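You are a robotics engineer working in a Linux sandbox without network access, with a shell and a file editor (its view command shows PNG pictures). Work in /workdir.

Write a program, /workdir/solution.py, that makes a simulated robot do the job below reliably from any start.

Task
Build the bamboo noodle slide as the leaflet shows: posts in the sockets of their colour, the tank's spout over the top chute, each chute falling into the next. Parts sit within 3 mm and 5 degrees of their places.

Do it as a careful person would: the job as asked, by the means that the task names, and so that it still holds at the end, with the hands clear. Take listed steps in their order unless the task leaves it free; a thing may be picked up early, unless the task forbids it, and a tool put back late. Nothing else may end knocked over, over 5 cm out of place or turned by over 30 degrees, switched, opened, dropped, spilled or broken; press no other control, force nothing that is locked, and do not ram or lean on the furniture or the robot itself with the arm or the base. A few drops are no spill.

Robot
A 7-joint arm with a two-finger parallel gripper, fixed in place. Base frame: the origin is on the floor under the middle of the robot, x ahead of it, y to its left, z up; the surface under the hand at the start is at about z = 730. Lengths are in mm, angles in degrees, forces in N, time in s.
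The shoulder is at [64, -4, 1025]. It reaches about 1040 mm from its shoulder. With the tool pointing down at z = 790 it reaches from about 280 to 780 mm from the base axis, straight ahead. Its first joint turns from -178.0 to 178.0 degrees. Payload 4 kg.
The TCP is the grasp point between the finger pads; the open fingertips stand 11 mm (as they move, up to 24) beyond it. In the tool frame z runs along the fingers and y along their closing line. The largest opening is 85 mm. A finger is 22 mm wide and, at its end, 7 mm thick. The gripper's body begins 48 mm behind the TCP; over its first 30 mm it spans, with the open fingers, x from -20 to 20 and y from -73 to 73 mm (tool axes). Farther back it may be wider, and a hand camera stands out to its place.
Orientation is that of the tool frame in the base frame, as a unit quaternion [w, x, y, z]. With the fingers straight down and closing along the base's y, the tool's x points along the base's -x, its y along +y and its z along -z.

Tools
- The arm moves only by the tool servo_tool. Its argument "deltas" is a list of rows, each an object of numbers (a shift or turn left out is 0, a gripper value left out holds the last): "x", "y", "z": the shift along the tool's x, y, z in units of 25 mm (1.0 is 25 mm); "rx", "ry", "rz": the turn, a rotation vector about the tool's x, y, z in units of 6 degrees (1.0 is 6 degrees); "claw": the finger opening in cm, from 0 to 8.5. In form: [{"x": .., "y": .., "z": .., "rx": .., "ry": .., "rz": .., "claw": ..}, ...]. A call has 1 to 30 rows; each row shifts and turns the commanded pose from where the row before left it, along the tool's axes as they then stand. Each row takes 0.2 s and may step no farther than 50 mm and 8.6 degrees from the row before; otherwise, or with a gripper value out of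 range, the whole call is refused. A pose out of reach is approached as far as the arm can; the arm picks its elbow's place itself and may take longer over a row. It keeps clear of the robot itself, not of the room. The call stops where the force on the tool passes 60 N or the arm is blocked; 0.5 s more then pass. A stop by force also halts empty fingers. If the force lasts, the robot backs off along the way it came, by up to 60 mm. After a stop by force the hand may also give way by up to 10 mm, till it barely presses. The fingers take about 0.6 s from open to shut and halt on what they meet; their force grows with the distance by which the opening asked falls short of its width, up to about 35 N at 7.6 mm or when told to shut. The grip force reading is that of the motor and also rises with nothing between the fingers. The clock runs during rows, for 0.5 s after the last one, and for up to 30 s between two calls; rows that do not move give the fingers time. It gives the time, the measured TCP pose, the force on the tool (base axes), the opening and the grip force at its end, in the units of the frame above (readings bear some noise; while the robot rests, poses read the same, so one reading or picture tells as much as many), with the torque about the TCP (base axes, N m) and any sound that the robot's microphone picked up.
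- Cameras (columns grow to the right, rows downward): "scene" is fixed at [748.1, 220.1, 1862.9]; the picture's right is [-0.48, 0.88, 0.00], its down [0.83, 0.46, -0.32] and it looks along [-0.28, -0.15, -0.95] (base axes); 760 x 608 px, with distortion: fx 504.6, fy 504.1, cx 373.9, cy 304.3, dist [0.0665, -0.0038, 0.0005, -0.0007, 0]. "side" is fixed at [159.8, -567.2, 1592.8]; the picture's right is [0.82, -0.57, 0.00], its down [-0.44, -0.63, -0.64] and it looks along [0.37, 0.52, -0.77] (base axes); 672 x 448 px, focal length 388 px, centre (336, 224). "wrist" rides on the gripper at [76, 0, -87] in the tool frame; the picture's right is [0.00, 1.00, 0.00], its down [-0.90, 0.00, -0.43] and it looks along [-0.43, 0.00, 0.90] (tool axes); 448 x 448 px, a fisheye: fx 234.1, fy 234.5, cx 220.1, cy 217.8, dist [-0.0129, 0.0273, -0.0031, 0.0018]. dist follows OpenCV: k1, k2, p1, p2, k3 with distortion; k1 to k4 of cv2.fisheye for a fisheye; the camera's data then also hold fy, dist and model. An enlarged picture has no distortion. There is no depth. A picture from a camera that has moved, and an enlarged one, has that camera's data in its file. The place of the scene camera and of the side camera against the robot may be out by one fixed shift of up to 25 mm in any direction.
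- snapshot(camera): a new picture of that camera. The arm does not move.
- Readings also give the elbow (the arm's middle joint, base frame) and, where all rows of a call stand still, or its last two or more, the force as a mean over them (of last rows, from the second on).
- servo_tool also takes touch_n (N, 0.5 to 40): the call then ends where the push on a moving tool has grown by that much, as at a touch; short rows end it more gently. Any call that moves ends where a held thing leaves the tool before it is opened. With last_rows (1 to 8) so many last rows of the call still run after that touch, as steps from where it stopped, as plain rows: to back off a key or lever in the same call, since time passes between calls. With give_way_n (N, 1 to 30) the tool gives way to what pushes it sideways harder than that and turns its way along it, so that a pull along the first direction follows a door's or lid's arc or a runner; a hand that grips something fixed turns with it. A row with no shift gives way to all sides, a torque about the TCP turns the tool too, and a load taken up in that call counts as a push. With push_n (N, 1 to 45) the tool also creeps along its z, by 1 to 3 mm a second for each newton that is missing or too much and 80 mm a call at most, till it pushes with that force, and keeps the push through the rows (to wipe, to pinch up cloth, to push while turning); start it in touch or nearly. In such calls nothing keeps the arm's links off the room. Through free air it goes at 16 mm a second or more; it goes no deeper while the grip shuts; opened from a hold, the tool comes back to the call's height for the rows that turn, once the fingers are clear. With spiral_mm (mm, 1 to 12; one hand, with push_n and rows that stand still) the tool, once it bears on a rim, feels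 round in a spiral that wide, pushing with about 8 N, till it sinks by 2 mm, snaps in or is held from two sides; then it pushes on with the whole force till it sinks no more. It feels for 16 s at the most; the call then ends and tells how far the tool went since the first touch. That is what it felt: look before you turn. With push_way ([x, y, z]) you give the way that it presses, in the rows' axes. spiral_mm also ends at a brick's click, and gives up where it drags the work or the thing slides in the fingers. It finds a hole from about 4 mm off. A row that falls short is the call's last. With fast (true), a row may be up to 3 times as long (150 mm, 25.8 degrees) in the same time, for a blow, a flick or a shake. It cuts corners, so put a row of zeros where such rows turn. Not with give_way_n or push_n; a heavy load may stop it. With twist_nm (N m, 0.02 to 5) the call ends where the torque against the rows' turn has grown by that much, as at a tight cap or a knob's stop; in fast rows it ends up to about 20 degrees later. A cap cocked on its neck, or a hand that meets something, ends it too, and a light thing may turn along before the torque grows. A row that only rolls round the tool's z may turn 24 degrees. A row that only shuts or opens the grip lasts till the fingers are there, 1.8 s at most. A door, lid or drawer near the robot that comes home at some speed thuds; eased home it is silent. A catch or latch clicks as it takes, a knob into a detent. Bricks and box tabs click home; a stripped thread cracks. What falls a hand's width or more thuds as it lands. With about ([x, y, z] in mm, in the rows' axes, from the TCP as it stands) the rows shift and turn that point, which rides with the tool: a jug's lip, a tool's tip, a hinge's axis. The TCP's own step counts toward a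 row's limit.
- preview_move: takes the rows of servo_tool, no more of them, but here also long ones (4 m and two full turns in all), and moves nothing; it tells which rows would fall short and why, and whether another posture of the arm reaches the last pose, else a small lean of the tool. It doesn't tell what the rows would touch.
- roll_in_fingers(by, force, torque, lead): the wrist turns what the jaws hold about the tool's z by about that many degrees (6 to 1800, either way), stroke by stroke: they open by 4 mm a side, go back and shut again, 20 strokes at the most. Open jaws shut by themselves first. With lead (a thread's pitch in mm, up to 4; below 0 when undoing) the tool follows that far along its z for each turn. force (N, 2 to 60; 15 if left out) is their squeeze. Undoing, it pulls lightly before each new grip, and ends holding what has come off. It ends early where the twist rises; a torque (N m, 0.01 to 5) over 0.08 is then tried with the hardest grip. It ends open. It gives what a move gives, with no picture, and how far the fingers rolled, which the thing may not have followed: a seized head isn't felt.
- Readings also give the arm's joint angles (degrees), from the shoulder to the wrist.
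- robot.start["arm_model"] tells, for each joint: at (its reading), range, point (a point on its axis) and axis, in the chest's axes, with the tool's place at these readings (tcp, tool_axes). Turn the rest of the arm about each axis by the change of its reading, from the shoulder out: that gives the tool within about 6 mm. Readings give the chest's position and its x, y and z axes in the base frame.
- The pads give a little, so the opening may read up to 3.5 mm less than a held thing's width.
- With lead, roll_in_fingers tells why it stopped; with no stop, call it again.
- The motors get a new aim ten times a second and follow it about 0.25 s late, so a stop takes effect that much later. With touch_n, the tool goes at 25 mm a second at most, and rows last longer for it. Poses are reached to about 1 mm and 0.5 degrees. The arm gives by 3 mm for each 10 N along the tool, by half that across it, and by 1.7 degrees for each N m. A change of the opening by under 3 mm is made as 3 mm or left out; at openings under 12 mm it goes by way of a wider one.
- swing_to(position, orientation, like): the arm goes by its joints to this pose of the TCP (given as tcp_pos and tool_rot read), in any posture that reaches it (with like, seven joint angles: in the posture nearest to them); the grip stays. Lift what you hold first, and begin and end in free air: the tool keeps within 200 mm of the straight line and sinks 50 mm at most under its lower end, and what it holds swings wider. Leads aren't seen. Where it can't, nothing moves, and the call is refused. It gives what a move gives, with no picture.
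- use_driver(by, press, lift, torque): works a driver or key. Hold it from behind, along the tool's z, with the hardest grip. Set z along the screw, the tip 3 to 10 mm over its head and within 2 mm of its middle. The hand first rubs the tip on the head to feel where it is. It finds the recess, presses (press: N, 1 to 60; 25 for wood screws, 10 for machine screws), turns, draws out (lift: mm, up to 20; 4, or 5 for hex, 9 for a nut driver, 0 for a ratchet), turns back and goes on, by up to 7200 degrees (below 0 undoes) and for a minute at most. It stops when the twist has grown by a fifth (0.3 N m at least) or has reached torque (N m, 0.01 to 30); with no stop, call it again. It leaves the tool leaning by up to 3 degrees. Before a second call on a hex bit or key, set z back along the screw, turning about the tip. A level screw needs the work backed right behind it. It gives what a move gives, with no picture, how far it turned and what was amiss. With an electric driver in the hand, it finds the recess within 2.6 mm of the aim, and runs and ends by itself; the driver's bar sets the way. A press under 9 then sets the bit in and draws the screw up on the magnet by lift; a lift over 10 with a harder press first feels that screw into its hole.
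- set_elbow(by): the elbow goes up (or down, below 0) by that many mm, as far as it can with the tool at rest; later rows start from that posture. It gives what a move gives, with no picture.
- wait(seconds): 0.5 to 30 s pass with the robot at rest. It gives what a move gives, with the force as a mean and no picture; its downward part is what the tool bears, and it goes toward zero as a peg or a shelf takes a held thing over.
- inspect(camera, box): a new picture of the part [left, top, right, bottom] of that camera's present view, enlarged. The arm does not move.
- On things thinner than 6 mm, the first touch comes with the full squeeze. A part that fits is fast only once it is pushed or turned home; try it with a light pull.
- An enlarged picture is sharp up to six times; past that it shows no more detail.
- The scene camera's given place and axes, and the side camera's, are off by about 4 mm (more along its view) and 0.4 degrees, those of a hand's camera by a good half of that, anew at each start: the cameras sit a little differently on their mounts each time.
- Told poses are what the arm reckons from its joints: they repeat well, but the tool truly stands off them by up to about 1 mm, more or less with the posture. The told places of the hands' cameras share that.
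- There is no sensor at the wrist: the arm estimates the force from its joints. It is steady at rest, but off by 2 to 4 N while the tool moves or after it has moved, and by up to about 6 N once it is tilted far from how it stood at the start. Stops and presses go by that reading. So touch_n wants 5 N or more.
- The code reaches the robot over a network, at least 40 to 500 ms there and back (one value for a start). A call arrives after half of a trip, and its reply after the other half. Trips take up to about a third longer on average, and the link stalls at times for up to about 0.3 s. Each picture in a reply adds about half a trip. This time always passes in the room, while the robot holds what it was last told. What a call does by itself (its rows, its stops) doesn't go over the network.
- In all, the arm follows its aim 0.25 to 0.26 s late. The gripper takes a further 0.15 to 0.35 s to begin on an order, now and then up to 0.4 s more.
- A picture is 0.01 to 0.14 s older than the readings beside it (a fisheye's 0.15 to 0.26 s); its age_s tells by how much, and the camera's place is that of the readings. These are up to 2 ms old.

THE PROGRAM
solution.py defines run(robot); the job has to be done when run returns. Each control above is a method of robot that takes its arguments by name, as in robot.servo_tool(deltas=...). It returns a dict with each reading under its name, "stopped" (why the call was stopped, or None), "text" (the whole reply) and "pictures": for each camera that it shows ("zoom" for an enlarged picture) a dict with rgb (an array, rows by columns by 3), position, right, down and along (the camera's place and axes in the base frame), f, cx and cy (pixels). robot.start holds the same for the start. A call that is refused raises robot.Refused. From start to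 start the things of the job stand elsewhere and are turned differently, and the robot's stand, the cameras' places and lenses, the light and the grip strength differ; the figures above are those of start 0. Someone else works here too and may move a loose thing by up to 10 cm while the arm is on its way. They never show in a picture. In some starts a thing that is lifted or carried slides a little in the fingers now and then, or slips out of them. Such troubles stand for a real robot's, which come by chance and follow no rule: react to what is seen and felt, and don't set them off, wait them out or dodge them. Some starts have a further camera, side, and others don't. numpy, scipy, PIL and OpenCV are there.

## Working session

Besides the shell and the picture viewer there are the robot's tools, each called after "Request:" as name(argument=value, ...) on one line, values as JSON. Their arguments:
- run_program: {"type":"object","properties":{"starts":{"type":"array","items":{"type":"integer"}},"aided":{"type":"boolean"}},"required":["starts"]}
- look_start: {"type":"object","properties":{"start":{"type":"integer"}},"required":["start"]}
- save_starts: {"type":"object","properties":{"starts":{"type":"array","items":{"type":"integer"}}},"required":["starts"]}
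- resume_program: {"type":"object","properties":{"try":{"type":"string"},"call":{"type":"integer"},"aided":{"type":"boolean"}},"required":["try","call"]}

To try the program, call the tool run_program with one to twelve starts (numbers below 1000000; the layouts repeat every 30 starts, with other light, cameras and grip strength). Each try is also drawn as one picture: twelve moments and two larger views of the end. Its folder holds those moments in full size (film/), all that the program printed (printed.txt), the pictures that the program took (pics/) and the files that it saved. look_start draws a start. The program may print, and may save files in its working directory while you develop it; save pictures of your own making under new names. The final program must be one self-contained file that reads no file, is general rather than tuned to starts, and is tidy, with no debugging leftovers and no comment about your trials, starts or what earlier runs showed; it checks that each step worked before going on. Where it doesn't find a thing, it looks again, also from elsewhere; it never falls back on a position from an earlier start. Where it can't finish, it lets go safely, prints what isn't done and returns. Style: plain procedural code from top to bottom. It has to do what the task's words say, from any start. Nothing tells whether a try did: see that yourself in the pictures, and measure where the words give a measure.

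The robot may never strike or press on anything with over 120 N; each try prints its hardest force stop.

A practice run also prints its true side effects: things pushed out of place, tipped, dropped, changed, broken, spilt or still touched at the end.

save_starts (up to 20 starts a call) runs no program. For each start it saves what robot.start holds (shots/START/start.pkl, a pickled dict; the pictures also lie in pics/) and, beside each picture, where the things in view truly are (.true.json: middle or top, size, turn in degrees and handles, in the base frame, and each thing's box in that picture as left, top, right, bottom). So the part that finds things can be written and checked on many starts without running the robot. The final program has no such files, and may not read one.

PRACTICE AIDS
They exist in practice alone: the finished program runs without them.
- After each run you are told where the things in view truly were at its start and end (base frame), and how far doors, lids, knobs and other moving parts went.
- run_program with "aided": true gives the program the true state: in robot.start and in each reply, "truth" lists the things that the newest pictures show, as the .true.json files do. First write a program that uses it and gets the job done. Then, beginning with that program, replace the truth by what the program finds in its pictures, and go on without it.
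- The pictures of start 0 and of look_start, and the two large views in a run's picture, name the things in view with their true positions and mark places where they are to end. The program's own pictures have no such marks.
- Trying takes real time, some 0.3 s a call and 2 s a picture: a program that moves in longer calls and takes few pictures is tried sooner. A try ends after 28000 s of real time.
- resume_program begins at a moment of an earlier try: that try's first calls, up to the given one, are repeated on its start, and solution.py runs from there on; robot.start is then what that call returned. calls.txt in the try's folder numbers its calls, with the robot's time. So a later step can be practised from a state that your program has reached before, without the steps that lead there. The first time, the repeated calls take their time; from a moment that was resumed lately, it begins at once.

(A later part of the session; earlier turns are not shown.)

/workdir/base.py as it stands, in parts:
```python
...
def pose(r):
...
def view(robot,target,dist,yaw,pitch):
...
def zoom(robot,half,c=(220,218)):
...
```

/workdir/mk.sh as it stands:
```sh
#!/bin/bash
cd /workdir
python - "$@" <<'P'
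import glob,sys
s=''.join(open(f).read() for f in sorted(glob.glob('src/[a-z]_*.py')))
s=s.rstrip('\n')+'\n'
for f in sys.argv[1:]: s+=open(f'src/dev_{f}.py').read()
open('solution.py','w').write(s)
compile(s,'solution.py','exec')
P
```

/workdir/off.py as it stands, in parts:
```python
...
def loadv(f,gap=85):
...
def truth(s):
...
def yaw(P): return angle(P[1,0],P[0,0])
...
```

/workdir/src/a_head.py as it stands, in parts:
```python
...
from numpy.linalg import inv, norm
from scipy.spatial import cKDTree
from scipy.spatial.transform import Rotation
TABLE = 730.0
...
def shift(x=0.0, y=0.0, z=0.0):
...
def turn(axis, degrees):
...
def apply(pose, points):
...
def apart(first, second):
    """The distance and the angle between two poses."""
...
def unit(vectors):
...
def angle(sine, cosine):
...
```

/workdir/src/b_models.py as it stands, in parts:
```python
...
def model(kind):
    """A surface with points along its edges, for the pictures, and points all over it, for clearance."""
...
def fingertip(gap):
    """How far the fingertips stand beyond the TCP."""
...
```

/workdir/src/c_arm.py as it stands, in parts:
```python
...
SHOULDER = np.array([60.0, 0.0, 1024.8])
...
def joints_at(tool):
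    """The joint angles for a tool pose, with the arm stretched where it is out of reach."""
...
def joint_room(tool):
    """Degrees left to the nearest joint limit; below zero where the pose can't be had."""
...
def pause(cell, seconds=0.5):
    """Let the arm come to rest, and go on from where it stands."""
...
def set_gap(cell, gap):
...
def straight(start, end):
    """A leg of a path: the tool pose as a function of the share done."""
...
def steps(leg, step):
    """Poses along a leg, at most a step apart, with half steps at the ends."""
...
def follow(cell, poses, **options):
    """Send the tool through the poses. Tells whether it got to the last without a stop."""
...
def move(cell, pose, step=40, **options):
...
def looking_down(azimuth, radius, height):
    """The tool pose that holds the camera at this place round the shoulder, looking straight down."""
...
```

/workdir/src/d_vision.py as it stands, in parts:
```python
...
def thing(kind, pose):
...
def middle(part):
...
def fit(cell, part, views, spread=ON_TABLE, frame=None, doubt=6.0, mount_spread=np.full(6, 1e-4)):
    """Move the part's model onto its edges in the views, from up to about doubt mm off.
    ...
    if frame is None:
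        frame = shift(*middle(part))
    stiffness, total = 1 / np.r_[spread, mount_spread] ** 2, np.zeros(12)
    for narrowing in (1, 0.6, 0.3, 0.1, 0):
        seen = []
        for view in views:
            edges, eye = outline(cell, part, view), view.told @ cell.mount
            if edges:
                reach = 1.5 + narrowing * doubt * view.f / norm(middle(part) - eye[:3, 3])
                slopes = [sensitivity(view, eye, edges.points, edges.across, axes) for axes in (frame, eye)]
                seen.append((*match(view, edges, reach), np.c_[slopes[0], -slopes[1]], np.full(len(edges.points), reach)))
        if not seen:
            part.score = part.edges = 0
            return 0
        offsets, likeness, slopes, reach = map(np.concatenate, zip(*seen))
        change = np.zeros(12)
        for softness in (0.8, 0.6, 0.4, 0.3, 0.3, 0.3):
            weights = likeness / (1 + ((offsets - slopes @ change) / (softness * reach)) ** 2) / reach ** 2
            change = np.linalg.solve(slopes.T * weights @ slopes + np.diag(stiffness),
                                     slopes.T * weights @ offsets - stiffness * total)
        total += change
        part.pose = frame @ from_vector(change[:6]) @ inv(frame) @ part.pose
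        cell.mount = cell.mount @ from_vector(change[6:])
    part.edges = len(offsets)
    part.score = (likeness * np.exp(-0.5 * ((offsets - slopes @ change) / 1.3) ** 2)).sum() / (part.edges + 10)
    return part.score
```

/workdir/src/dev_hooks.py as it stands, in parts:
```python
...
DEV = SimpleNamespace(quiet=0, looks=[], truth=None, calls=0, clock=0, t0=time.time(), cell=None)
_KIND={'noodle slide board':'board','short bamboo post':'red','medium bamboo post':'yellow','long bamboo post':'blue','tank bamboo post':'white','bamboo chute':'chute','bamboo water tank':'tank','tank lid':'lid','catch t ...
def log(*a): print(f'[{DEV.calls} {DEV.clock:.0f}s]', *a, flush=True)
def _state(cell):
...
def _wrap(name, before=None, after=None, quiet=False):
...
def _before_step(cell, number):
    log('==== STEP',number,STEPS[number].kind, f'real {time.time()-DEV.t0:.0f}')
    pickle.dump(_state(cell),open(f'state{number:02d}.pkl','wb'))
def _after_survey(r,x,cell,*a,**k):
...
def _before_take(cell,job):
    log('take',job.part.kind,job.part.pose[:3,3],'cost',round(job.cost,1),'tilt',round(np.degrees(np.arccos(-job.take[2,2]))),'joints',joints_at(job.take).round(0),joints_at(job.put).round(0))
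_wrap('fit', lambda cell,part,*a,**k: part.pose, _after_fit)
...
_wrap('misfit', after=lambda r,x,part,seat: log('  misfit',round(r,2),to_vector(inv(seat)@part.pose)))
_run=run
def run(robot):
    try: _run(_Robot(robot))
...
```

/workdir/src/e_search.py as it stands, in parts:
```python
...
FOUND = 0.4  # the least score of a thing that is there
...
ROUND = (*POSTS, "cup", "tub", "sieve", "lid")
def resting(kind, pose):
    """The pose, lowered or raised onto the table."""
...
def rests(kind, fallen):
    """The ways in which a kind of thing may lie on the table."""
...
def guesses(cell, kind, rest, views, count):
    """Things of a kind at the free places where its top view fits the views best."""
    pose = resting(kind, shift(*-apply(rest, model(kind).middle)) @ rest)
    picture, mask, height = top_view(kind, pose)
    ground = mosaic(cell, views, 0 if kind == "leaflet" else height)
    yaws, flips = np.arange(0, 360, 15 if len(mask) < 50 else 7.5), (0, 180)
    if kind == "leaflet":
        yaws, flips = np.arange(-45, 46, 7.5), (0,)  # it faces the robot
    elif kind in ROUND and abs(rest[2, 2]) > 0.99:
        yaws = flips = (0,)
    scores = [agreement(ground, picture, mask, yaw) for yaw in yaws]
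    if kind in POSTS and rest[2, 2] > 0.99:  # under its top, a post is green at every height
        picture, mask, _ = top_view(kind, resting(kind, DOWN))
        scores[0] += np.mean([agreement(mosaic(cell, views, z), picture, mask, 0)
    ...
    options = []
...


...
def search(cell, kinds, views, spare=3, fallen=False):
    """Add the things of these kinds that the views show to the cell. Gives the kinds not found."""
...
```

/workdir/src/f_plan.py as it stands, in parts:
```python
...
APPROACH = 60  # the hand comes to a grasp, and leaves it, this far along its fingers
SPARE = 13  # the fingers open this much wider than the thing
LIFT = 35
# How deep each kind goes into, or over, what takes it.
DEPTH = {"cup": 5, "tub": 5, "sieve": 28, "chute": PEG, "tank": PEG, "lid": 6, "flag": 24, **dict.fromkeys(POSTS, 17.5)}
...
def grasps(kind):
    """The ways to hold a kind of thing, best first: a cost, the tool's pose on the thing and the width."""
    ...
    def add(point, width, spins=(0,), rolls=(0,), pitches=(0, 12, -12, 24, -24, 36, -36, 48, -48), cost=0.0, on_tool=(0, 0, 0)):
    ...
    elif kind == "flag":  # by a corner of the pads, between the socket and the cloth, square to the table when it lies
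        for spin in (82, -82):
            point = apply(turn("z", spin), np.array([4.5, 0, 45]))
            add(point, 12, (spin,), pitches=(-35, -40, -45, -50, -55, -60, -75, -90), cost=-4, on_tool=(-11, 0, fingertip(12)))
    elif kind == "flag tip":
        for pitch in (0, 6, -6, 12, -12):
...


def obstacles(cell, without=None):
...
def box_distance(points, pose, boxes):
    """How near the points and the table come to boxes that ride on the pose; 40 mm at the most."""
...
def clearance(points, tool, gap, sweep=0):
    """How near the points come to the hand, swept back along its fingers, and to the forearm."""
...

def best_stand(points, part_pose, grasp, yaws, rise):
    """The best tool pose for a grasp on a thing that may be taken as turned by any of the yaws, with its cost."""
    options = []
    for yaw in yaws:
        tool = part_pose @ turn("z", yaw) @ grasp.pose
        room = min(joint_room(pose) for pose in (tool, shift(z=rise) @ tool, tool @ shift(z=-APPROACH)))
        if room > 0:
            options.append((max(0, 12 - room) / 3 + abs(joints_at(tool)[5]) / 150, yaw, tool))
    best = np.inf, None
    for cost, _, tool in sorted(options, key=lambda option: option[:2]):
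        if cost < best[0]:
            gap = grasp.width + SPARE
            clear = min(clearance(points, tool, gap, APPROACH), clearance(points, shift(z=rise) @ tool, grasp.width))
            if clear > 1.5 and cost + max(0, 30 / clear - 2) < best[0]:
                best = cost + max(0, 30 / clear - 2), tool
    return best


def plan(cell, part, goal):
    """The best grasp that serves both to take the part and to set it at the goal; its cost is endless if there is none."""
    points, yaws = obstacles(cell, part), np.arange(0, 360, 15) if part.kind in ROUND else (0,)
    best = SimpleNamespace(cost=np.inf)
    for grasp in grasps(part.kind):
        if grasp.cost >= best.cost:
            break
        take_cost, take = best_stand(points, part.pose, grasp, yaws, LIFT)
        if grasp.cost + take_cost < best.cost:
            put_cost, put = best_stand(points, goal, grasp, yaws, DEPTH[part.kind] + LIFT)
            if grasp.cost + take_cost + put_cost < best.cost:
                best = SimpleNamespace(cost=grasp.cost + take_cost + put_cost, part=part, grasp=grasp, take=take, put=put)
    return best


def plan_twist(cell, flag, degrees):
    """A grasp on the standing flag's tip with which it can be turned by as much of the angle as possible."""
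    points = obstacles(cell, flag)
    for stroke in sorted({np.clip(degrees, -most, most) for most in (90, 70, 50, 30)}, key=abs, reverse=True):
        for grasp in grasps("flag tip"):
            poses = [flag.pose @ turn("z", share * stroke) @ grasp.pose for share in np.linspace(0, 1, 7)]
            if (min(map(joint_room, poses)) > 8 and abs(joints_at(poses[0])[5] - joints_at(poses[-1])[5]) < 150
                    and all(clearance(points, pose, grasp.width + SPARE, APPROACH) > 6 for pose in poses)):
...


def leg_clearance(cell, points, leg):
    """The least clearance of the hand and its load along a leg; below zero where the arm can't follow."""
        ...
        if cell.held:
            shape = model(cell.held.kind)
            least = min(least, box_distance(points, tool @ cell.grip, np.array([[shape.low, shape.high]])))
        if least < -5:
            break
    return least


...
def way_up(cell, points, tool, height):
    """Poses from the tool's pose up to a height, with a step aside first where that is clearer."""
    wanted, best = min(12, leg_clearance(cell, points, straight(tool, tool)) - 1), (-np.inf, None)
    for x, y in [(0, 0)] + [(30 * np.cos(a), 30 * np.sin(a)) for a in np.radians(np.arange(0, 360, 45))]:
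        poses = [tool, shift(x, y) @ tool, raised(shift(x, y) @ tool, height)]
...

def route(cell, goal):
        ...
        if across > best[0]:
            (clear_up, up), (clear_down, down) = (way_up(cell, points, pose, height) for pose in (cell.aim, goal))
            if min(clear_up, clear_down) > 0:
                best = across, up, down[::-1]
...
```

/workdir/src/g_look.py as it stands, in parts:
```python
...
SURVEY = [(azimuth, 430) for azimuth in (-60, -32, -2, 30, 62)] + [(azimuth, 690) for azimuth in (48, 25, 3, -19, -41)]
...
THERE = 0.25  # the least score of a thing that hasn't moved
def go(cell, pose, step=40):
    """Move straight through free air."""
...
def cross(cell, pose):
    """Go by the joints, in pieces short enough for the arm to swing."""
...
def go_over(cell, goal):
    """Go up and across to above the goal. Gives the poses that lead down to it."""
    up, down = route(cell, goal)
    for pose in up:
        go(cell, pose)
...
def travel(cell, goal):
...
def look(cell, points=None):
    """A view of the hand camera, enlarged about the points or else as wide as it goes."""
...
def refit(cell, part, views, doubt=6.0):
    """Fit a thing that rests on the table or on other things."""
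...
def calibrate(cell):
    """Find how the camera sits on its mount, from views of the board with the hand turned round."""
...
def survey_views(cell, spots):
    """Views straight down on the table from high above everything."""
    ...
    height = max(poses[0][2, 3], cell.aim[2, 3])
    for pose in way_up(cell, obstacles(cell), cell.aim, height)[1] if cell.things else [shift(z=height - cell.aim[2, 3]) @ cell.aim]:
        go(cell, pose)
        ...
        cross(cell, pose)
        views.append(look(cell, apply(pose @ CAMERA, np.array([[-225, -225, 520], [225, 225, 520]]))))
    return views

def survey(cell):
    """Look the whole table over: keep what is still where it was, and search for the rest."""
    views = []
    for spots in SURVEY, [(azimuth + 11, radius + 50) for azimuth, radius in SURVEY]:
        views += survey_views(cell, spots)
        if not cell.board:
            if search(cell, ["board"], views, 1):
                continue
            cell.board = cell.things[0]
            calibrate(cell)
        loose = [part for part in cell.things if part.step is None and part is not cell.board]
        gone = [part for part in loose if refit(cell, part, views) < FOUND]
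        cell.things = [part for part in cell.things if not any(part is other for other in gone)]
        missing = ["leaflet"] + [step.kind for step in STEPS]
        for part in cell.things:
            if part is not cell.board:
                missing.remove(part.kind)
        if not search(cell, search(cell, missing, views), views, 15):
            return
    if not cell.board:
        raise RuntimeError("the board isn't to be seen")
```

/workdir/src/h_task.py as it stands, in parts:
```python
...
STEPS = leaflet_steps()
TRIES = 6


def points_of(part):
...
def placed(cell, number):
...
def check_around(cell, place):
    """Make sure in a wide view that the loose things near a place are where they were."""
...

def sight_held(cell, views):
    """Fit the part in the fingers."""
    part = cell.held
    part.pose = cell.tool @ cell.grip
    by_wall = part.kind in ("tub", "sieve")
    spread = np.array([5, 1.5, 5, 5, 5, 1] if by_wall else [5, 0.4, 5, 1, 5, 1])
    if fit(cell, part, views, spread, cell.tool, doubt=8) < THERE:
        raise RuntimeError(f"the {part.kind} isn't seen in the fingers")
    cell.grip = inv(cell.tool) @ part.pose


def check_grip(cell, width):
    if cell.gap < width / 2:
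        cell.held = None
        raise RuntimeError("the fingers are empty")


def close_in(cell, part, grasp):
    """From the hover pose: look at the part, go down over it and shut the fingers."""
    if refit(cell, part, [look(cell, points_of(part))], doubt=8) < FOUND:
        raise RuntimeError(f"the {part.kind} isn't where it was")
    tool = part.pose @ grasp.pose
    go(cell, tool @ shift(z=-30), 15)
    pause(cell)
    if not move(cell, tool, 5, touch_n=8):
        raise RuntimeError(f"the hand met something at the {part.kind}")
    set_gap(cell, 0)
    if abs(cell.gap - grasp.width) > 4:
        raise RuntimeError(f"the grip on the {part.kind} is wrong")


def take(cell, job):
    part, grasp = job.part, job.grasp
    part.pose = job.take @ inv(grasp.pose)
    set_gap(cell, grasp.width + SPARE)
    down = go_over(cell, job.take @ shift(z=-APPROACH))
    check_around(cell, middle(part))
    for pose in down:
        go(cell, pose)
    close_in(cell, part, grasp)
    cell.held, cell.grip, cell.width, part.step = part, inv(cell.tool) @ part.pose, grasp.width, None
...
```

View /workdir/pics/m1.png

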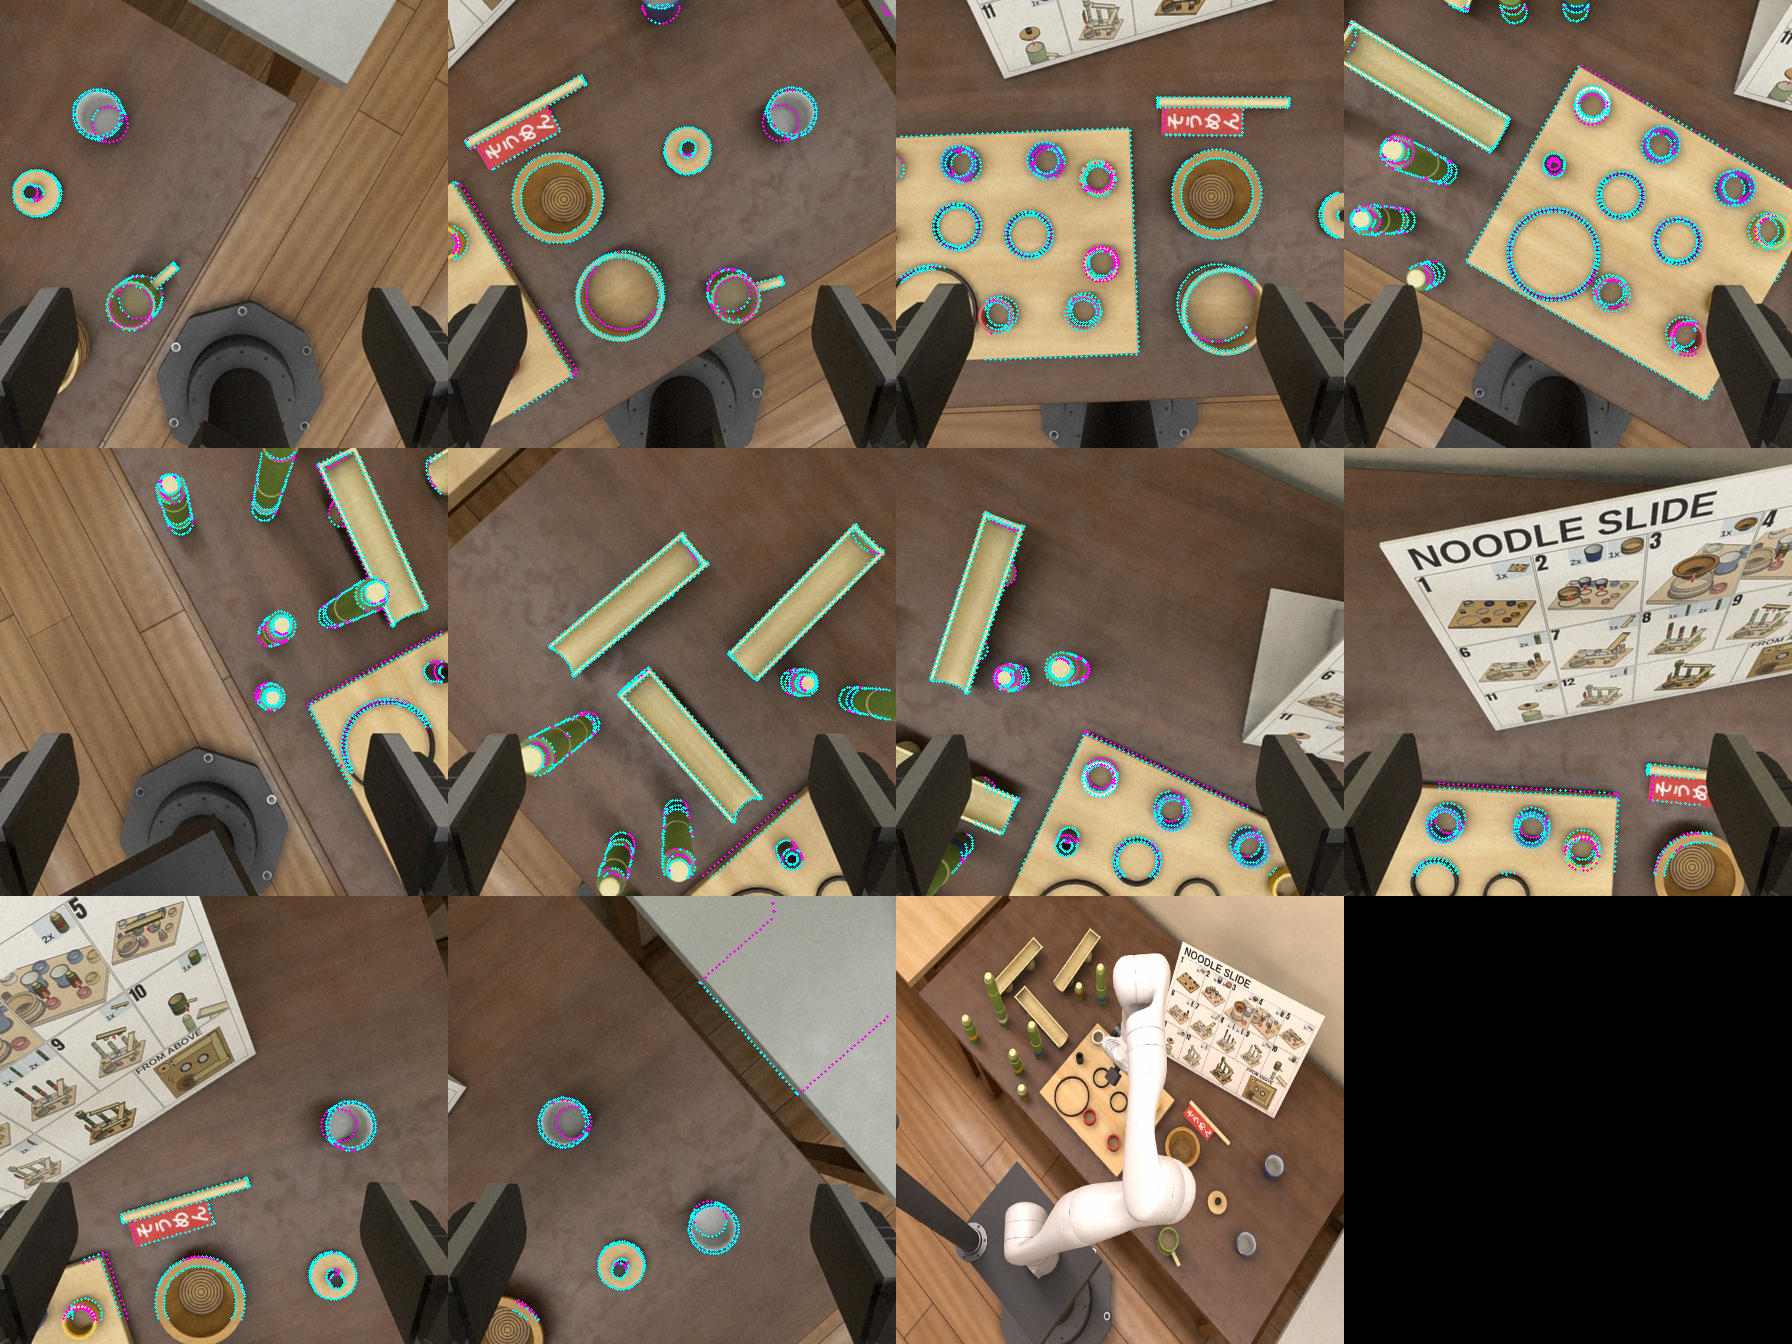

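```bash
cd /workdir; python - <<'E'
p='/workdir/src/e_search.py'; s=open(p).read()
s=s.replace('''        yaws, flips = np.arange(-45, 46, 7.5), (0,)  # it faces the robot
''','''        yaws, flips = np.arange(-45, 46, 3), (0,)  # it faces the robot, and only its front edge lies on the table
        mask[:, np.argmax(mask.any(0)) + 7:] = 0
        mask = cv2.dilate(mask, np.ones((13, 7)))
''')
open(p,'w').write(s)
p='/workdir/src/d_vision.py'; s=open(p).read()
s=s.replace('''                reach = 1.5 + narrowing * doubt * view.f / norm(middle(part) - eye[:3, 3])
''','''                scale = view.f / norm(edges.points - eye[:3, 3], axis=1).mean()
                reach = np.hypot(1.5, 0.5 * scale) + narrowing * doubt * scale
''')
s=s.replace("/ 1.3) ** 2)).sum()","/ (0.87 * reach)) ** 2)).sum()")
open(p,'w').write(s)
E
cat > t_w.py <<'E'
from off import *
for run in ['012_start0','012_start2','012_start7','012_start13','013_start0','013_start2']:
  V=[loadv(f) for f in sorted(glob.glob(f'runs/{run}/pics/*zoom.png'))[:10]]
  cell=SimpleNamespace(mount=np.eye(4),things=[]); print(run)
  t=time.time(); G=guesses(cell,'leaflet',np.eye(4),V,4); print(time.time()-t)
  for p in G:
    P=p.pose; print('  ',P[:2,3],[round(float(fit(cell,p,V,doubt=28)),2) for i in range(2)],p.pose[:2,3],round(yaw(p.pose)),p.edges)
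E
python t_w.py
```

```text
012_start0
2.518279552459717
   [ 699.5 -272. ] [0.72, 0.72] [ 701.58 -271.54] -1 515
   [ 699.5 -218. ] [0.37, 0.39] [ 702.37 -235.21] -1 633
   [ 699.5 -173. ] [0.37, 0.37] [ 703.44 -158.11] -1 573
   [ 534.59 -808.41] [0.12, 0.2] [ 543.16 -791.45] 45 366
012_start2
2.9553751945495605
   [720.65 -85.94] [0.7, 0.7] [723.4  -84.51] 14 584
   [708.65 -37.94] [0.39, 0.4] [712.93 -44.06] 14 611
   [696.65  10.06] [0.36, 0.36] [695.35  25.2 ] 14 678
   [ 228.5 -800. ] [0.53, 0.53] [ 229.69 -794.08] 0 149
012_start7
1.9793808460235596
   [ 730.01 -245.67] [0.8, 0.8] [ 732.38 -244.22] 5 494
   [ 724.01 -191.67] [0.38, 0.34] [ 725.83 -176.39] 5 631
   [ 721.01 -149.67] [0.38, 0.36] [ 721.11 -126.77] 6 580
   [ 759.65 -247.94] [0.48, 0.8] [ 732.38 -244.22] 5 494
012_start13
2.101512908935547
   [ 771.5 -170. ] [0.73, 0.73] [ 773.91 -166.94] 0 355
   [ 771.5 -122. ] [0.36, 0.36] [ 774.56 -119.28] -1 386
   [771.5 -68. ] [0.32, 0.29] [775.42 -50.86] 0 406
   [ 802.64 -169.47] [0.39, 0.73] [ 773.94 -166.92] 0 354
013_start0
1.968820333480835
   [ 699.5 -272. ] [0.61, 0.61] [ 700.87 -272.01] -1 454
   [ 699.5 -218. ] [0.3, 0.34] [ 701.66 -235.27] -1 566
   [ 699.5 -173. ] [0.3, 0.3] [ 702.77 -158.49] -1 499
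   [ 558.59 -808.41] [0.18, 0.35] [ 545.38 -789.3 ] 46 354
013_start2
2.4582290649414062
   [720.65 -85.94] [0.71, 0.71] [723.42 -84.25] 14 524
   [708.65 -37.94] [0.4, 0.4] [710.16 -32.69] 14 546
   [696.65  13.06] [0.37, 0.36] [695.34  25.54] 14 623
   [ 504.59 -748.41] [0.05, 0.06] [ 505.26 -747.79] 48 284
```

```bash
cd /workdir; python - <<'E'
p='/workdir/src/f_plan.py'; s=open(p).read()
a=s.index('def best_stand'); b=s.index('def plan_twist')
s=s[:a]+'''def best_stand(points, part_pose, grasp, yaws, rise):
    """The best tool pose for a grasp on a thing that may be taken as turned by any of the yaws, with its cost."""
    options = []
    for yaw, cost in yaws.items():
        tool = part_pose @ turn("z", yaw) @ grasp.pose
        room = min(joint_room(pose) for pose in (tool, shift(z=rise) @ tool, tool @ shift(z=-APPROACH)))
        if room > 0:
            options.append((cost + max(0, 12 - room) / 3 + abs(joints_at(tool)[5]) / 150, yaw, tool))
    best = np.inf, None
    for cost, _, tool in sorted(options, key=lambda option: option[:2]):
        if cost < best[0]:
            gap = grasp.width + SPARE
            clear = min(clearance(points, tool, gap, APPROACH), clearance(points, shift(z=rise) @ tool, grasp.width))
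            if clear > 1.5 and cost + max(0, 30 / clear - 2) < best[0]:
                best = cost + max(0, 30 / clear - 2), tool
    return best


def yaws_for(kind, pose):
    """The turns about its own axis with which a part may be handled, and what each costs."""
    yaws = range(-180, 180, 15)
    if kind == "flag" and pose[2, 2] > 0.9:  # it can be turned once it stands in its socket
        return {yaw: abs(yaw) / 90 for yaw in yaws}
    return dict.fromkeys(yaws if kind in ROUND else (0,), 0)


def covered(points, kind, pose):
    """Whether something is in the way of lifting a part from this pose."""
    return any(model(kind).tree.query(apply(inv(shift(z=DEPTH[kind] + rise) @ pose), points), distance_upper_bound=2)[0].min() < 2
               for rise in (10, 25, 40))


def plan(cell, part, goal):
    """The best grasp that serves both to take the part and to set it at the goal; its cost is endless if there is none."""
    points, rise = obstacles(cell, part), DEPTH[part.kind] + LIFT
    best = SimpleNamespace(cost=np.inf)
    if covered(points, part.kind, part.pose) or covered(points, part.kind, goal):
        return best
    for grasp in grasps(part.kind):
        if grasp.cost >= best.cost:
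            break
        cost, take = best_stand(points, part.pose, grasp, yaws_for(part.kind, part.pose) if part.kind in ROUND else {0: 0}, LIFT)
        if grasp.cost + cost < best.cost:
            cost += grasp.cost + best_stand(points, goal, grasp, yaws_for(part.kind, goal), rise)[0]
            if cost < best.cost:
                best = SimpleNamespace(cost=cost, part=part, grasp=grasp, take=take, goal=goal)
    return best


def free_places(cell, part, rest):
    """Poses in which the part could lie on the table among the others, those easiest to reach first."""
    shape, others = model(part.kind), cKDTree(obstacles(cell, part)[:, :2])
    lying = resting(part.kind, shift(*-apply(rest, shape.middle)) @ rest)
    yaws = (0,) if part.kind in ROUND and rest[2, 2] > 0.9 else range(0, 360, 30)
    places = []
    for x, y, yaw in product(range(300, 750, 60), range(-540, 650, 60), yaws):
        pose = shift(x, y) @ turn("z", yaw) @ lying
        outline_xy = apply(pose, shape.cloud[::10])[:, :2]
        room = others.query(outline_xy)[0].min()
        if room > 45 and (outline_xy @ cell.table[:, :2].T + cell.table[:, 2]).max() < 0:
            places.append((abs(np.hypot(x - SHOULDER[0], y) - 520) - min(room, 130), pose))
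    return [pose for _, pose in sorted(places, key=lambda place: place[0])]


def plan_aside(cell, part, goal=None):
    """The best job that moves the part to a free place, from which the goal, if any, is to be had."""
    start, best = part.pose, SimpleNamespace(cost=np.inf)
    rest = max(rests(part.kind, True), key=lambda rest: rest[2, :3] @ start[2, :3])
    for count, pose in enumerate(free_places(cell, part, rest)[:150]):
        part.pose = pose
        later = 0 if goal is None else plan(cell, part, goal).cost
        part.pose = start
        if later < best.cost:
            job = plan(cell, part, pose)
            job.cost += later
            best = min(best, job, key=lambda option: option.cost)
        if best.cost < EASY + count / 4:
            break
    return best


def plan_step(cell, kind, goal):
    """The next job toward a goal: straight there if that is easy, else by way of the table or past a neighbour."""
    loose = [part for part in cell.things if part.step is None and part.kind in DEPTH]
    parts = [part for part in loose if part.kind == kind]
    if not parts:
        raise RuntimeError(f"no {kind} is to be seen")
    best = min((plan(cell, part, goal) for part in parts), key=lambda job: job.cost)
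    for part, other in product(parts, loose):
        if best.cost > HARD and other is not part and norm(middle(other) - middle(part)) < 200:
            cell.things = [each for each in cell.things if each is not other]
            later = plan(cell, part, goal).cost + DETOUR
            cell.things.append(other)
            if later < best.cost:
                job = plan_aside(cell, other)
                job.cost += later
                best = min(best, job, key=lambda option: option.cost)
    for part in parts:
        if best.cost > HARD + DETOUR:
            job = plan_aside(cell, part, goal)
            job.cost += DETOUR
            best = min(best, job, key=lambda option: option.cost)
    if best.cost == np.inf:
        raise RuntimeError(f"the {kind} can't be brought to its place")
    return best


'''+s[b:]
s=s.replace('''# How deep each kind''','''EASY, HARD, DETOUR = 5, 12, 3  # costs of jobs
# How deep each kind''')
s=s.replace('''            shape = model(cell.held.kind)
            least = min(least, box_distance(points, tool @ cell.grip, np.array([[shape.low, shape.high]])))
''','''            shape = model(cell.held.kind)
            to_box = box_distance(points, tool @ cell.grip, np.array([[shape.low, shape.high]]))
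            if to_box < 15:
                to_box = max(to_box, shape.tree.query(apply(inv(tool @ cell.grip), points), distance_upper_bound=20)[0].min() - 5)
            least = min(least, to_box)
''')
s=s.replace('''    """Poses from the tool's pose up to a height, with a step aside first where that is clearer."""
    wanted, best = min(12, leg_clearance(cell, points, straight(tool, tool)) - 1), (-np.inf, None)
''','''    """Poses from the tool's pose up to a height, with a step aside first where that is clearer, and whether they are clear."""
    wanted, best = min(12, leg_clearance(cell, points, straight(tool, tool)) - 1), (-np.inf, None)
''')
s=s.replace('''            break
    return best


def route''','''            break
    return best[1], best[0] >= min(wanted, 2)


def route''')
s=s.replace('''            (clear_up, up), (clear_down, down) = (way_up(cell, points, pose, height) for pose in (cell.aim, goal))
            if min(clear_up, clear_down) > 0:''','''            (up, clear_up), (down, clear_down) = (way_up(cell, points, pose, height) for pose in (cell.aim, goal))
            if clear_up and clear_down:''')
open(p,'w').write(s)

p='/workdir/src/a_head.py'; s=open(p).read()
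s=s.replace("import cKDTree","import ConvexHull, cKDTree")
open(p,'w').write(s)

p='/workdir/src/g_look.py'; s=open(p).read()
s=s.replace('''    up, down = route(cell, goal)
''','''    distance, degrees = apart(cell.aim, goal)
    if distance < 130 and degrees < 25 and leg_clearance(cell, obstacles(cell, cell.held), straight(cell.aim, goal)) > 5:
        return [goal]
    up, down = route(cell, goal)
''')
s=s.replace("[[-225, -225, 520], [225, 225, 520]]","[[-250, -250, 520], [250, 250, 520]]")
s=s.replace("cell.aim, height)[1] if cell.things","cell.aim, height)[0] if cell.things")
a=s.index('def survey(cell)')
s=s[:a]+'''def survey(cell):
    """Look the whole table over: keep what is still where it was, and search for the rest."""
    views = []
    for spots in SURVEY, [(azimuth + 11, radius + 50) for azimuth, radius in SURVEY]:
        views += survey_views(cell, spots)
        built = [part for part in cell.things if part.step is not None]
        cell.things = built + [part for part in cell.things if part.step is None and refit(cell, part, views) > FOUND]
        if not any(part is cell.board for part in cell.things):
            cell.things = [part for part in cell.things if part.step is None]
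            lost = search(cell, ["board"], views, 1)
            cell.things += built
            if lost:
                continue
            first, cell.board = not cell.board, next(part for part in cell.things if part.kind == "board")
            for part in built:
                part.pose = cell.board.pose @ STEPS[part.step].pose
            if first:
                calibrate(cell)
        missing = ["board", "leaflet"] + [step.kind for step in STEPS]
        for part in cell.things:
            missing.remove(part.kind)
        if not search(cell, search(cell, missing, views), views, 15):
            break
    if not any(part is cell.board for part in cell.things):
        raise RuntimeError("the board isn't to be seen")
    if cell.table is None:  # the table reaches at least as far as the things on it
        cell.table = ConvexHull(obstacles(cell)[:, :2]).equations


'''
open(p,'w').write(s)

p='/workdir/src/h_task.py'; s=open(p).read()
a=s.index('def sight_held')
s=s[:a]+'''def sight_held(cell, views):
    """Fit the part in the fingers, where it may have slid or swung."""
    part, best = cell.held, (-1, None)
    spread = np.array([5, 1.5, 5, 5, 5, 1] if part.kind in ("tub", "sieve") else [5, 0.4, 5, 1, 5, 1])
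    for slide, pitch in product((0, 12), (0, -15, 15, -30, 30, -50, 50)):
        part.pose = shift(z=-slide) @ cell.tool @ turn("y", pitch) @ cell.grip
        fit(cell, part, views, spread, cell.tool, doubt=8)
        best = max(best, (fit(cell, part, views, spread, cell.tool, doubt=2), part.pose), key=lambda option: option[0])
        if best[0] > FOUND:
            break
    if best[0] < THERE:
        raise RuntimeError(f"the {part.kind} isn't seen in the fingers")
    part.pose, cell.grip = best[1], inv(cell.tool) @ best[1]


def check_grip(cell):
    if cell.gap < cell.width / 2:
        part, cell.held = cell.held, None
        cell.things = [other for other in cell.things if other is not part]
        raise RuntimeError(f"the {part.kind} has slipped out")


def close_in(cell, part, grasp):
    """Go to the part, look at it again, go down over it and shut the fingers."""
    set_gap(cell, grasp.width + SPARE)
    down = go_over(cell, part.pose @ grasp.pose @ shift(z=-APPROACH))
    check_around(cell, middle(part))
    for pose in down:
        go(cell, pose)
    before = part.pose
    if refit(cell, part, [look(cell, points_of(part))], doubt=8) < 0.3 or apart(before, part.pose)[0] > 8:
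        raise RuntimeError(f"the {part.kind} isn't where it was")
    tool = part.pose @ grasp.pose
    go(cell, tool @ shift(z=-30), 15)
    pause(cell)
    if not move(cell, tool, 5, touch_n=8):
        raise RuntimeError(f"the hand met something at the {part.kind}")
    set_gap(cell, 0)
    cell.held, cell.grip, cell.width = part, inv(cell.tool) @ part.pose, grasp.width
    if abs(cell.gap - grasp.width) > 4:
        release(cell)
        raise RuntimeError(f"the grip on the {part.kind} is wrong")


def release(cell):
    cell.held.pose, cell.held = cell.tool @ cell.grip, None
    set_gap(cell, max(cell.gap, cell.width) + SPARE)
    go(cell, cell.aim @ shift(z=-APPROACH), 15)


def take(cell, job):
    part = job.part
    part.pose = job.take @ inv(job.grasp.pose)
    close_in(cell, part, job.grasp)
    height = apply(part.pose, model(part.kind).cloud)[:, 2].min() - TABLE
    go(cell, shift(z=LIFT + (DEPTH[part.kind] if height > 10 else 0)) @ cell.aim, 12)
    check_grip(cell)
    sight_held(cell, [look(cell, apply(cell.tool @ cell.grip, model(part.kind).cloud))])


def sight_seat(cell, step, views):
    """The pose that a step's part is to have, by the board and by the parts that are to carry it."""
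    level, seat = cell.board.pose, cell.board.pose @ step.pose
    fit(cell, cell.board, views, np.array([3, 3, 1, 0.1, 0.1, 1]), shift(*seat[:3, 3]))
    board, cell.board.pose = cell.board.pose, level
    if cell.board.edges < 60:
        board = level
    elif cell.board.score < THERE:
        raise RuntimeError("the board isn't where it was")
    offsets = []
    for number in step.on:
        support, top = placed(cell, number), np.array([0, 0, model(STEPS[number].kind).high[2]])
        support.pose = board @ STEPS[number].pose
        expected = apply(support.pose, top)
        fit(cell, support, views, np.array([3, 3, 1, 0.3, 0.3, 0.001 if support.kind in ROUND else 2]), shift(*expected))
        if support.edges > 40:
            if support.score < THERE:
                raise RuntimeError(f"the {support.kind} isn't in its place")
            offsets.append(apply(support.pose, top) - expected)
    return shift(*np.mean(offsets or [np.zeros(3)], 0)) @ board @ step.pose


def vantage(cell, tool):
    """A clear pose beside this one, from which the camera sees past the held part."""
    points, side = obstacles(cell, cell.held), unit(tool[:3, 1] * [1, 1, 0])
    ahead = np.cross(side, [0, 0, -1])
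    poses = [shift(*side * aside + ahead * back) @ tool for back in (-45, 0) for aside in (60, -60, 35, -35, 0)]
    return max(poses, key=lambda pose: min(leg_clearance(cell, points, straight(pose, tool)), 8) + min(joint_room(pose), 3))


def lower(cell, goal, depth):
    """Bring the held part down to the goal by touch. Gives how far above it the part stops."""
    tool = goal @ inv(cell.grip)
    go(cell, shift(z=cell.aim[2, 3] - tool[2, 3]) @ tool, 15)
    go(cell, shift(z=depth + 18) @ tool, 10)
    pause(cell)
    move(cell, shift(z=-3.5) @ tool, 3, touch_n=12)
    check_grip(cell)
    return cell.tool[2, 3] - tool[2, 3]


def stand_for(cell, goal):
    """The cost and the tool's pose with which the part, as it is held now, can be set at the goal."""
    kind, grasp = cell.held.kind, SimpleNamespace(pose=inv(cell.grip), width=cell.width)
    return best_stand(obstacles(cell, cell.held), goal, grasp, yaws_for(kind, goal), DEPTH[kind] + LIFT)


def put(cell, goal, step=None):
    """Set the held part down at the goal: the seat of a step, or a place on the table. Gives where it should be then."""
    part = cell.held
    depth = DEPTH[part.kind] if step else 0
    for _ in range(4):
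        tool, grip = stand_for(cell, goal)[1], cell.grip
        if tool is None:
            raise RuntimeError(f"the {part.kind} is held too awry")
        seat = tool @ grip
        travel(cell, vantage(cell, shift(z=depth + LIFT) @ tool))
        check_grip(cell)
        views = [look(cell, apply(cell.tool @ grip, model(part.kind).cloud))]
        if step:
            views.append(look(cell, apply(goal, model(part.kind).cloud * [1.3, 1.3, 0])))
        sight_held(cell, views)
        if step:
            seat = sight_seat(cell, step, views) @ inv(goal) @ seat
        if max(apart(grip, cell.grip)) < 5:
            if lower(cell, seat, depth) < (2.5 if step else 10):
                release(cell)
                return seat
            go(cell, shift(z=depth + LIFT) @ seat @ inv(cell.grip), 10)
    raise RuntimeError(f"the {part.kind} doesn't go in")


def misfit(part, seat):
    """How far a part is from its seat, as a share of what is allowed."""
    offset = inv(seat) @ part.pose
    tilt = angle(norm(offset[:2, 2]), offset[2, 2]) if part.kind in ROUND else apart(seat, part.pose)[1]
    centre = model(part.kind).middle * [0, 0, 1]
    return max(norm(apply(offset, centre) - centre) / 3, tilt / 5)


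def check_placed(cell, part, seat):
    if refit(cell, part, [look(cell, points_of(part))]) < THERE or misfit(part, seat) > 1:
        raise RuntimeError(f"the {part.kind} doesn't sit right")


def twist_flag(cell, flag, goal):
    """Turn the flag in its socket by its tip, stroke by stroke, till the cloth points the right way."""
    for _ in range(8):
        offset = inv(flag.pose) @ goal
        degrees = angle(offset[1, 0], offset[0, 0])
        if abs(degrees) < 2:
            return
        grasp, stroke = plan_twist(cell, flag, degrees)
        close_in(cell, flag, grasp)
        upright = goal @ turn("z", -degrees)
        follow(cell, steps(lambda share: upright @ turn("z", share * stroke) @ inv(cell.grip), 10))
        release(cell)
        check_placed(cell, flag, upright @ turn("z", stroke) if abs(stroke) < 5 else flag.pose)
    raise RuntimeError("the flag doesn't stay turned")


def do_step(cell, number):
    step = STEPS[number]
    goal = cell.board.pose @ step.pose
    standing = [part for part in cell.things if part.kind == step.kind == "flag" and norm((part.pose - goal)[:3, 3]) < 5]
    if standing:
        twist_flag(cell, standing[0], goal)
        standing[0].step = number
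        return
    job = plan_step(cell, step.kind, goal)
    take(cell, job)
    if job.goal is not goal:
        put(cell, job.goal)
        return
    check_placed(cell, job.part, put(cell, goal, step))
    if step.kind != "flag":
        job.part.step = number


def put_aside(cell):
    """Set the held part down at a free place."""
    part = cell.held
    upward = (cell.tool @ cell.grip)[2, :3]
    for rest in sorted(rests(part.kind, True), key=lambda rest: -rest[2, :3] @ upward):
        for pose in free_places(cell, part, rest):
            cost, tool = stand_for(cell, pose)
            if cost < HARD:
                travel(cell, shift(z=LIFT + 20) @ tool)
                move(cell, shift(z=-10) @ tool, 3, touch_n=8)
                release(cell)
                return
    raise RuntimeError(f"there is no place for the {part.kind}")


def run(robot):
    cell = SimpleNamespace(robot=robot, things=[], board=None, table=None, mount=np.eye(4), held=None)
    note(cell, robot.start)
    cell.aim = cell.tool
    build(cell, True)


def build(cell, unsure):
    troubles = jobs = 0
    while troubles < 10 and jobs < 60:
        open_steps = [number for number in range(len(STEPS)) if not placed(cell, number)]
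        if not open_steps:
            break
        try:
            if cell.held:
                put_aside(cell)
            if unsure:
                survey(cell)
            unsure, jobs = False, jobs + 1
            do_step(cell, open_steps[0])
        except (RuntimeError, cell.robot.Refused) as trouble:
            print(f"Step {open_steps[0] + 1}: {trouble}.")
            unsure, troubles = True, troubles + 1
    print("open:", open_steps)
'''
s=s.replace("TRIES = 6\n","")
open(p,'w').write(s)

p='/workdir/src/dev_hooks.py'; s=open(p).read()
s=s.replace(",joints_at(job.put).round(0))",",'goal',job.goal[:3,3])")
s=s.replace("    pickle.dump(_state(cell),open(f'state{number:02d}.pkl','wb'))","    pickle.dump(_state(cell),open(f'state_{DEV.calls}.pkl','wb'))")
s=s.replace("_run=run\n","""_wrap('plan_step', lambda *a: time.time(), lambda r,t,*a: log('planned in',round(time.time()-t,1)))
_wrap('plan_twist', after=lambda r,x,cell,flag,d: log('twist',round(d,1),r[1],'tilt',round(np.degrees(np.arccos(-r[0].pose[2,2])))))
_wrap('put_aside', lambda *a: log('PUT ASIDE'))
_run=run
""")
open(p,'w').write(s)
E
./mk.sh hooks
cat > t_plan.py <<'E'
from off import *
for s in map(int,sys.argv[1:]):
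    T=truth(s); b=T[0]; assert b.kind=='board'
    ymin=apply(b.pose,model('board').cloud)[:,1].min()
    T.append(thing('flag',resting('flag',shift(680,ymin-170)@turn('z',180)@rests('flag',False)[0])))
    T.append(thing('leaflet',shift(800,ymin-50,730)))
    cell=SimpleNamespace(things=T,held=None,gap=50,aim=looking_down(0,430,520),board=b); out=[]; t=time.time()
    cell.table=ConvexHull(obstacles(cell)[:,:2]).equations
    n=0
    while n<len(STEPS):
        k=STEPS[n].kind; G=b.pose@STEPS[n].pose
        if not any(p.kind==k and p.step is None for p in cell.things): n+=1; continue
        t1=time.time()
        try: q=plan_step(cell,k,G)
        except RuntimeError:
            out.append(f'{k}:NONE'); p=[p for p in cell.things if p.kind==k and p.step is None][0]; p.pose=G; p.step=n; n+=1; continue
        t1=time.time()-t1
        note=''; g=q.grasp.width+SPARE
        pts=obstacles(cell,q.part)
        cell.gap=g
        try: route(cell,q.take@shift(z=-60))
        except RuntimeError: note='NOWAY1'
        cell.aim=shift(z=LIFT)@q.take; cell.held=q.part; cell.grip=inv(q.grasp.pose); cell.gap=cell.width=q.grasp.width
        tool=stand_for(cell,q.goal)[1]
        cl=clearance(pts,q.take,g,60),clearance(pts,tool,g,60)
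        try: v=vantage(cell,shift(z=DEPTH[k]+LIFT)@tool); u,d=route(cell,v); h=u[-1][2,3]
        except RuntimeError: note='NOWAY2'; h=0
        cell.held=None; cell.aim=tool@shift(z=-60)
        q.part.pose=tool@inv(q.grasp.pose)
        if q.goal is G: q.part.step=n; n+=1
        else: note+=f' ASIDE{q.goal[:2,3].round()}'
        tilt=np.degrees(np.arccos(-tool[2,2]))
        if q.cost>5 or note or k=='flag': out.append(f'{q.part.kind}:c{q.cost:.0f},t{tilt:.0f},cl{cl[0]:.0f}/{cl[1]:.0f},h{h:.0f},{t1:.0f}s{note}')
        if len(out)>25: break
    print(s,round(time.time()-t),' | '.join(out),flush=True)
E
(python t_plan.py 0 3 7 > /tmp/a.txt &  python t_plan.py 2 14 11; wait; cat /tmp/a.txt)
```

```text
2 12 red:c6,t0,cl23/4,h1006,2s | red:c6,t0,cl11/4,h1006,1s | flag:c8,t40,cl6/9,h1076,1s
14 16 red:c5,t0,cl26/4,h1006,1s | red:c8,t12,cl17/3,h1006,1s | chute:c11,t0,cl3/27,h1007,2s | flag:c8,t40,cl6/9,h1076,1s
11 11 red:c5,t0,cl22/4,h1006,2s | red:c9,t0,cl6/4,h1006,1s | flag:c8,t40,cl6/9,h936,1s
0 13 red:c7,t0,cl19/4,h1006,2s | red:c9,t12,cl24/3,h1006,1s | chute:c8,t20,cl16/32,h1055,0s | flag:c6,t35,cl6/11,h1113,1s
3 103 red:c5,t0,cl26/4,h1006,1s | red:c9,t12,cl24/3,h1006,1s | blue:c9,t0,cl18/40,h1095,2s ASIDE[ 540. -180.] | yellow:c5,t12,cl6/18,h1045,1s | chute:c13,t0,cl3/25,h1002,87s | flag:c8,t40,cl6/9,h1076,1s
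7 64 red:c8,t12,cl20/4,h1006,2s | white:c10,t0,cl40/40,h1095,5s ASIDE[ 480. -240.] | red:c7,t0,cl14/4,h1006,1s | flag:c22,t15,cl6/6,h834,48s ASIDE[ 541. -306.] | flag:c6,t35,cl6/11,h1183,1s
```

```bash
cd /workdir; python - <<'E'
p='/workdir/src/dev_hooks.py'; s=open(p).read()
s=s.replace("def log(*a): print(f'[{DEV.calls} {DEV.clock:.0f}s]', *a, flush=True)","""_print=print
def log(*a):
    with open('log.txt','a') as f: _print(f'[{DEV.calls} {DEV.clock:.0f}s]', *a, file=f)
def print(*a,**k): log('PRINT',*a); _print(f'[{DEV.calls}]',*a,**k)""")
open(p,'w').write(s)
p='/workdir/src/f_plan.py'; s=open(p).read()
s=s.replace('''        for spin in (82, -82):
            point = apply(turn("z", spin), np.array([4.5, 0, 45]))
            add(point, 12, (spin,), pitches=(-35, -40, -45, -50, -55, -60, -75, -90), cost=-4, on_tool=(-11, 0, fingertip(12)))
''','''        for spin, pitch in product((82, -82), (-35, -40, -45, -50, -55, -60, -75, -90)):
            point = apply(turn("z", spin), np.array([4.5, 0, 45]))
            add(point, 12, (spin,), pitches=(pitch,), cost=pitch / 8, on_tool=(-11, 0, fingertip(12)))
''')
open(p,'w').write(s)
E
./mk.sh hooks
```

```text
(no output)
```

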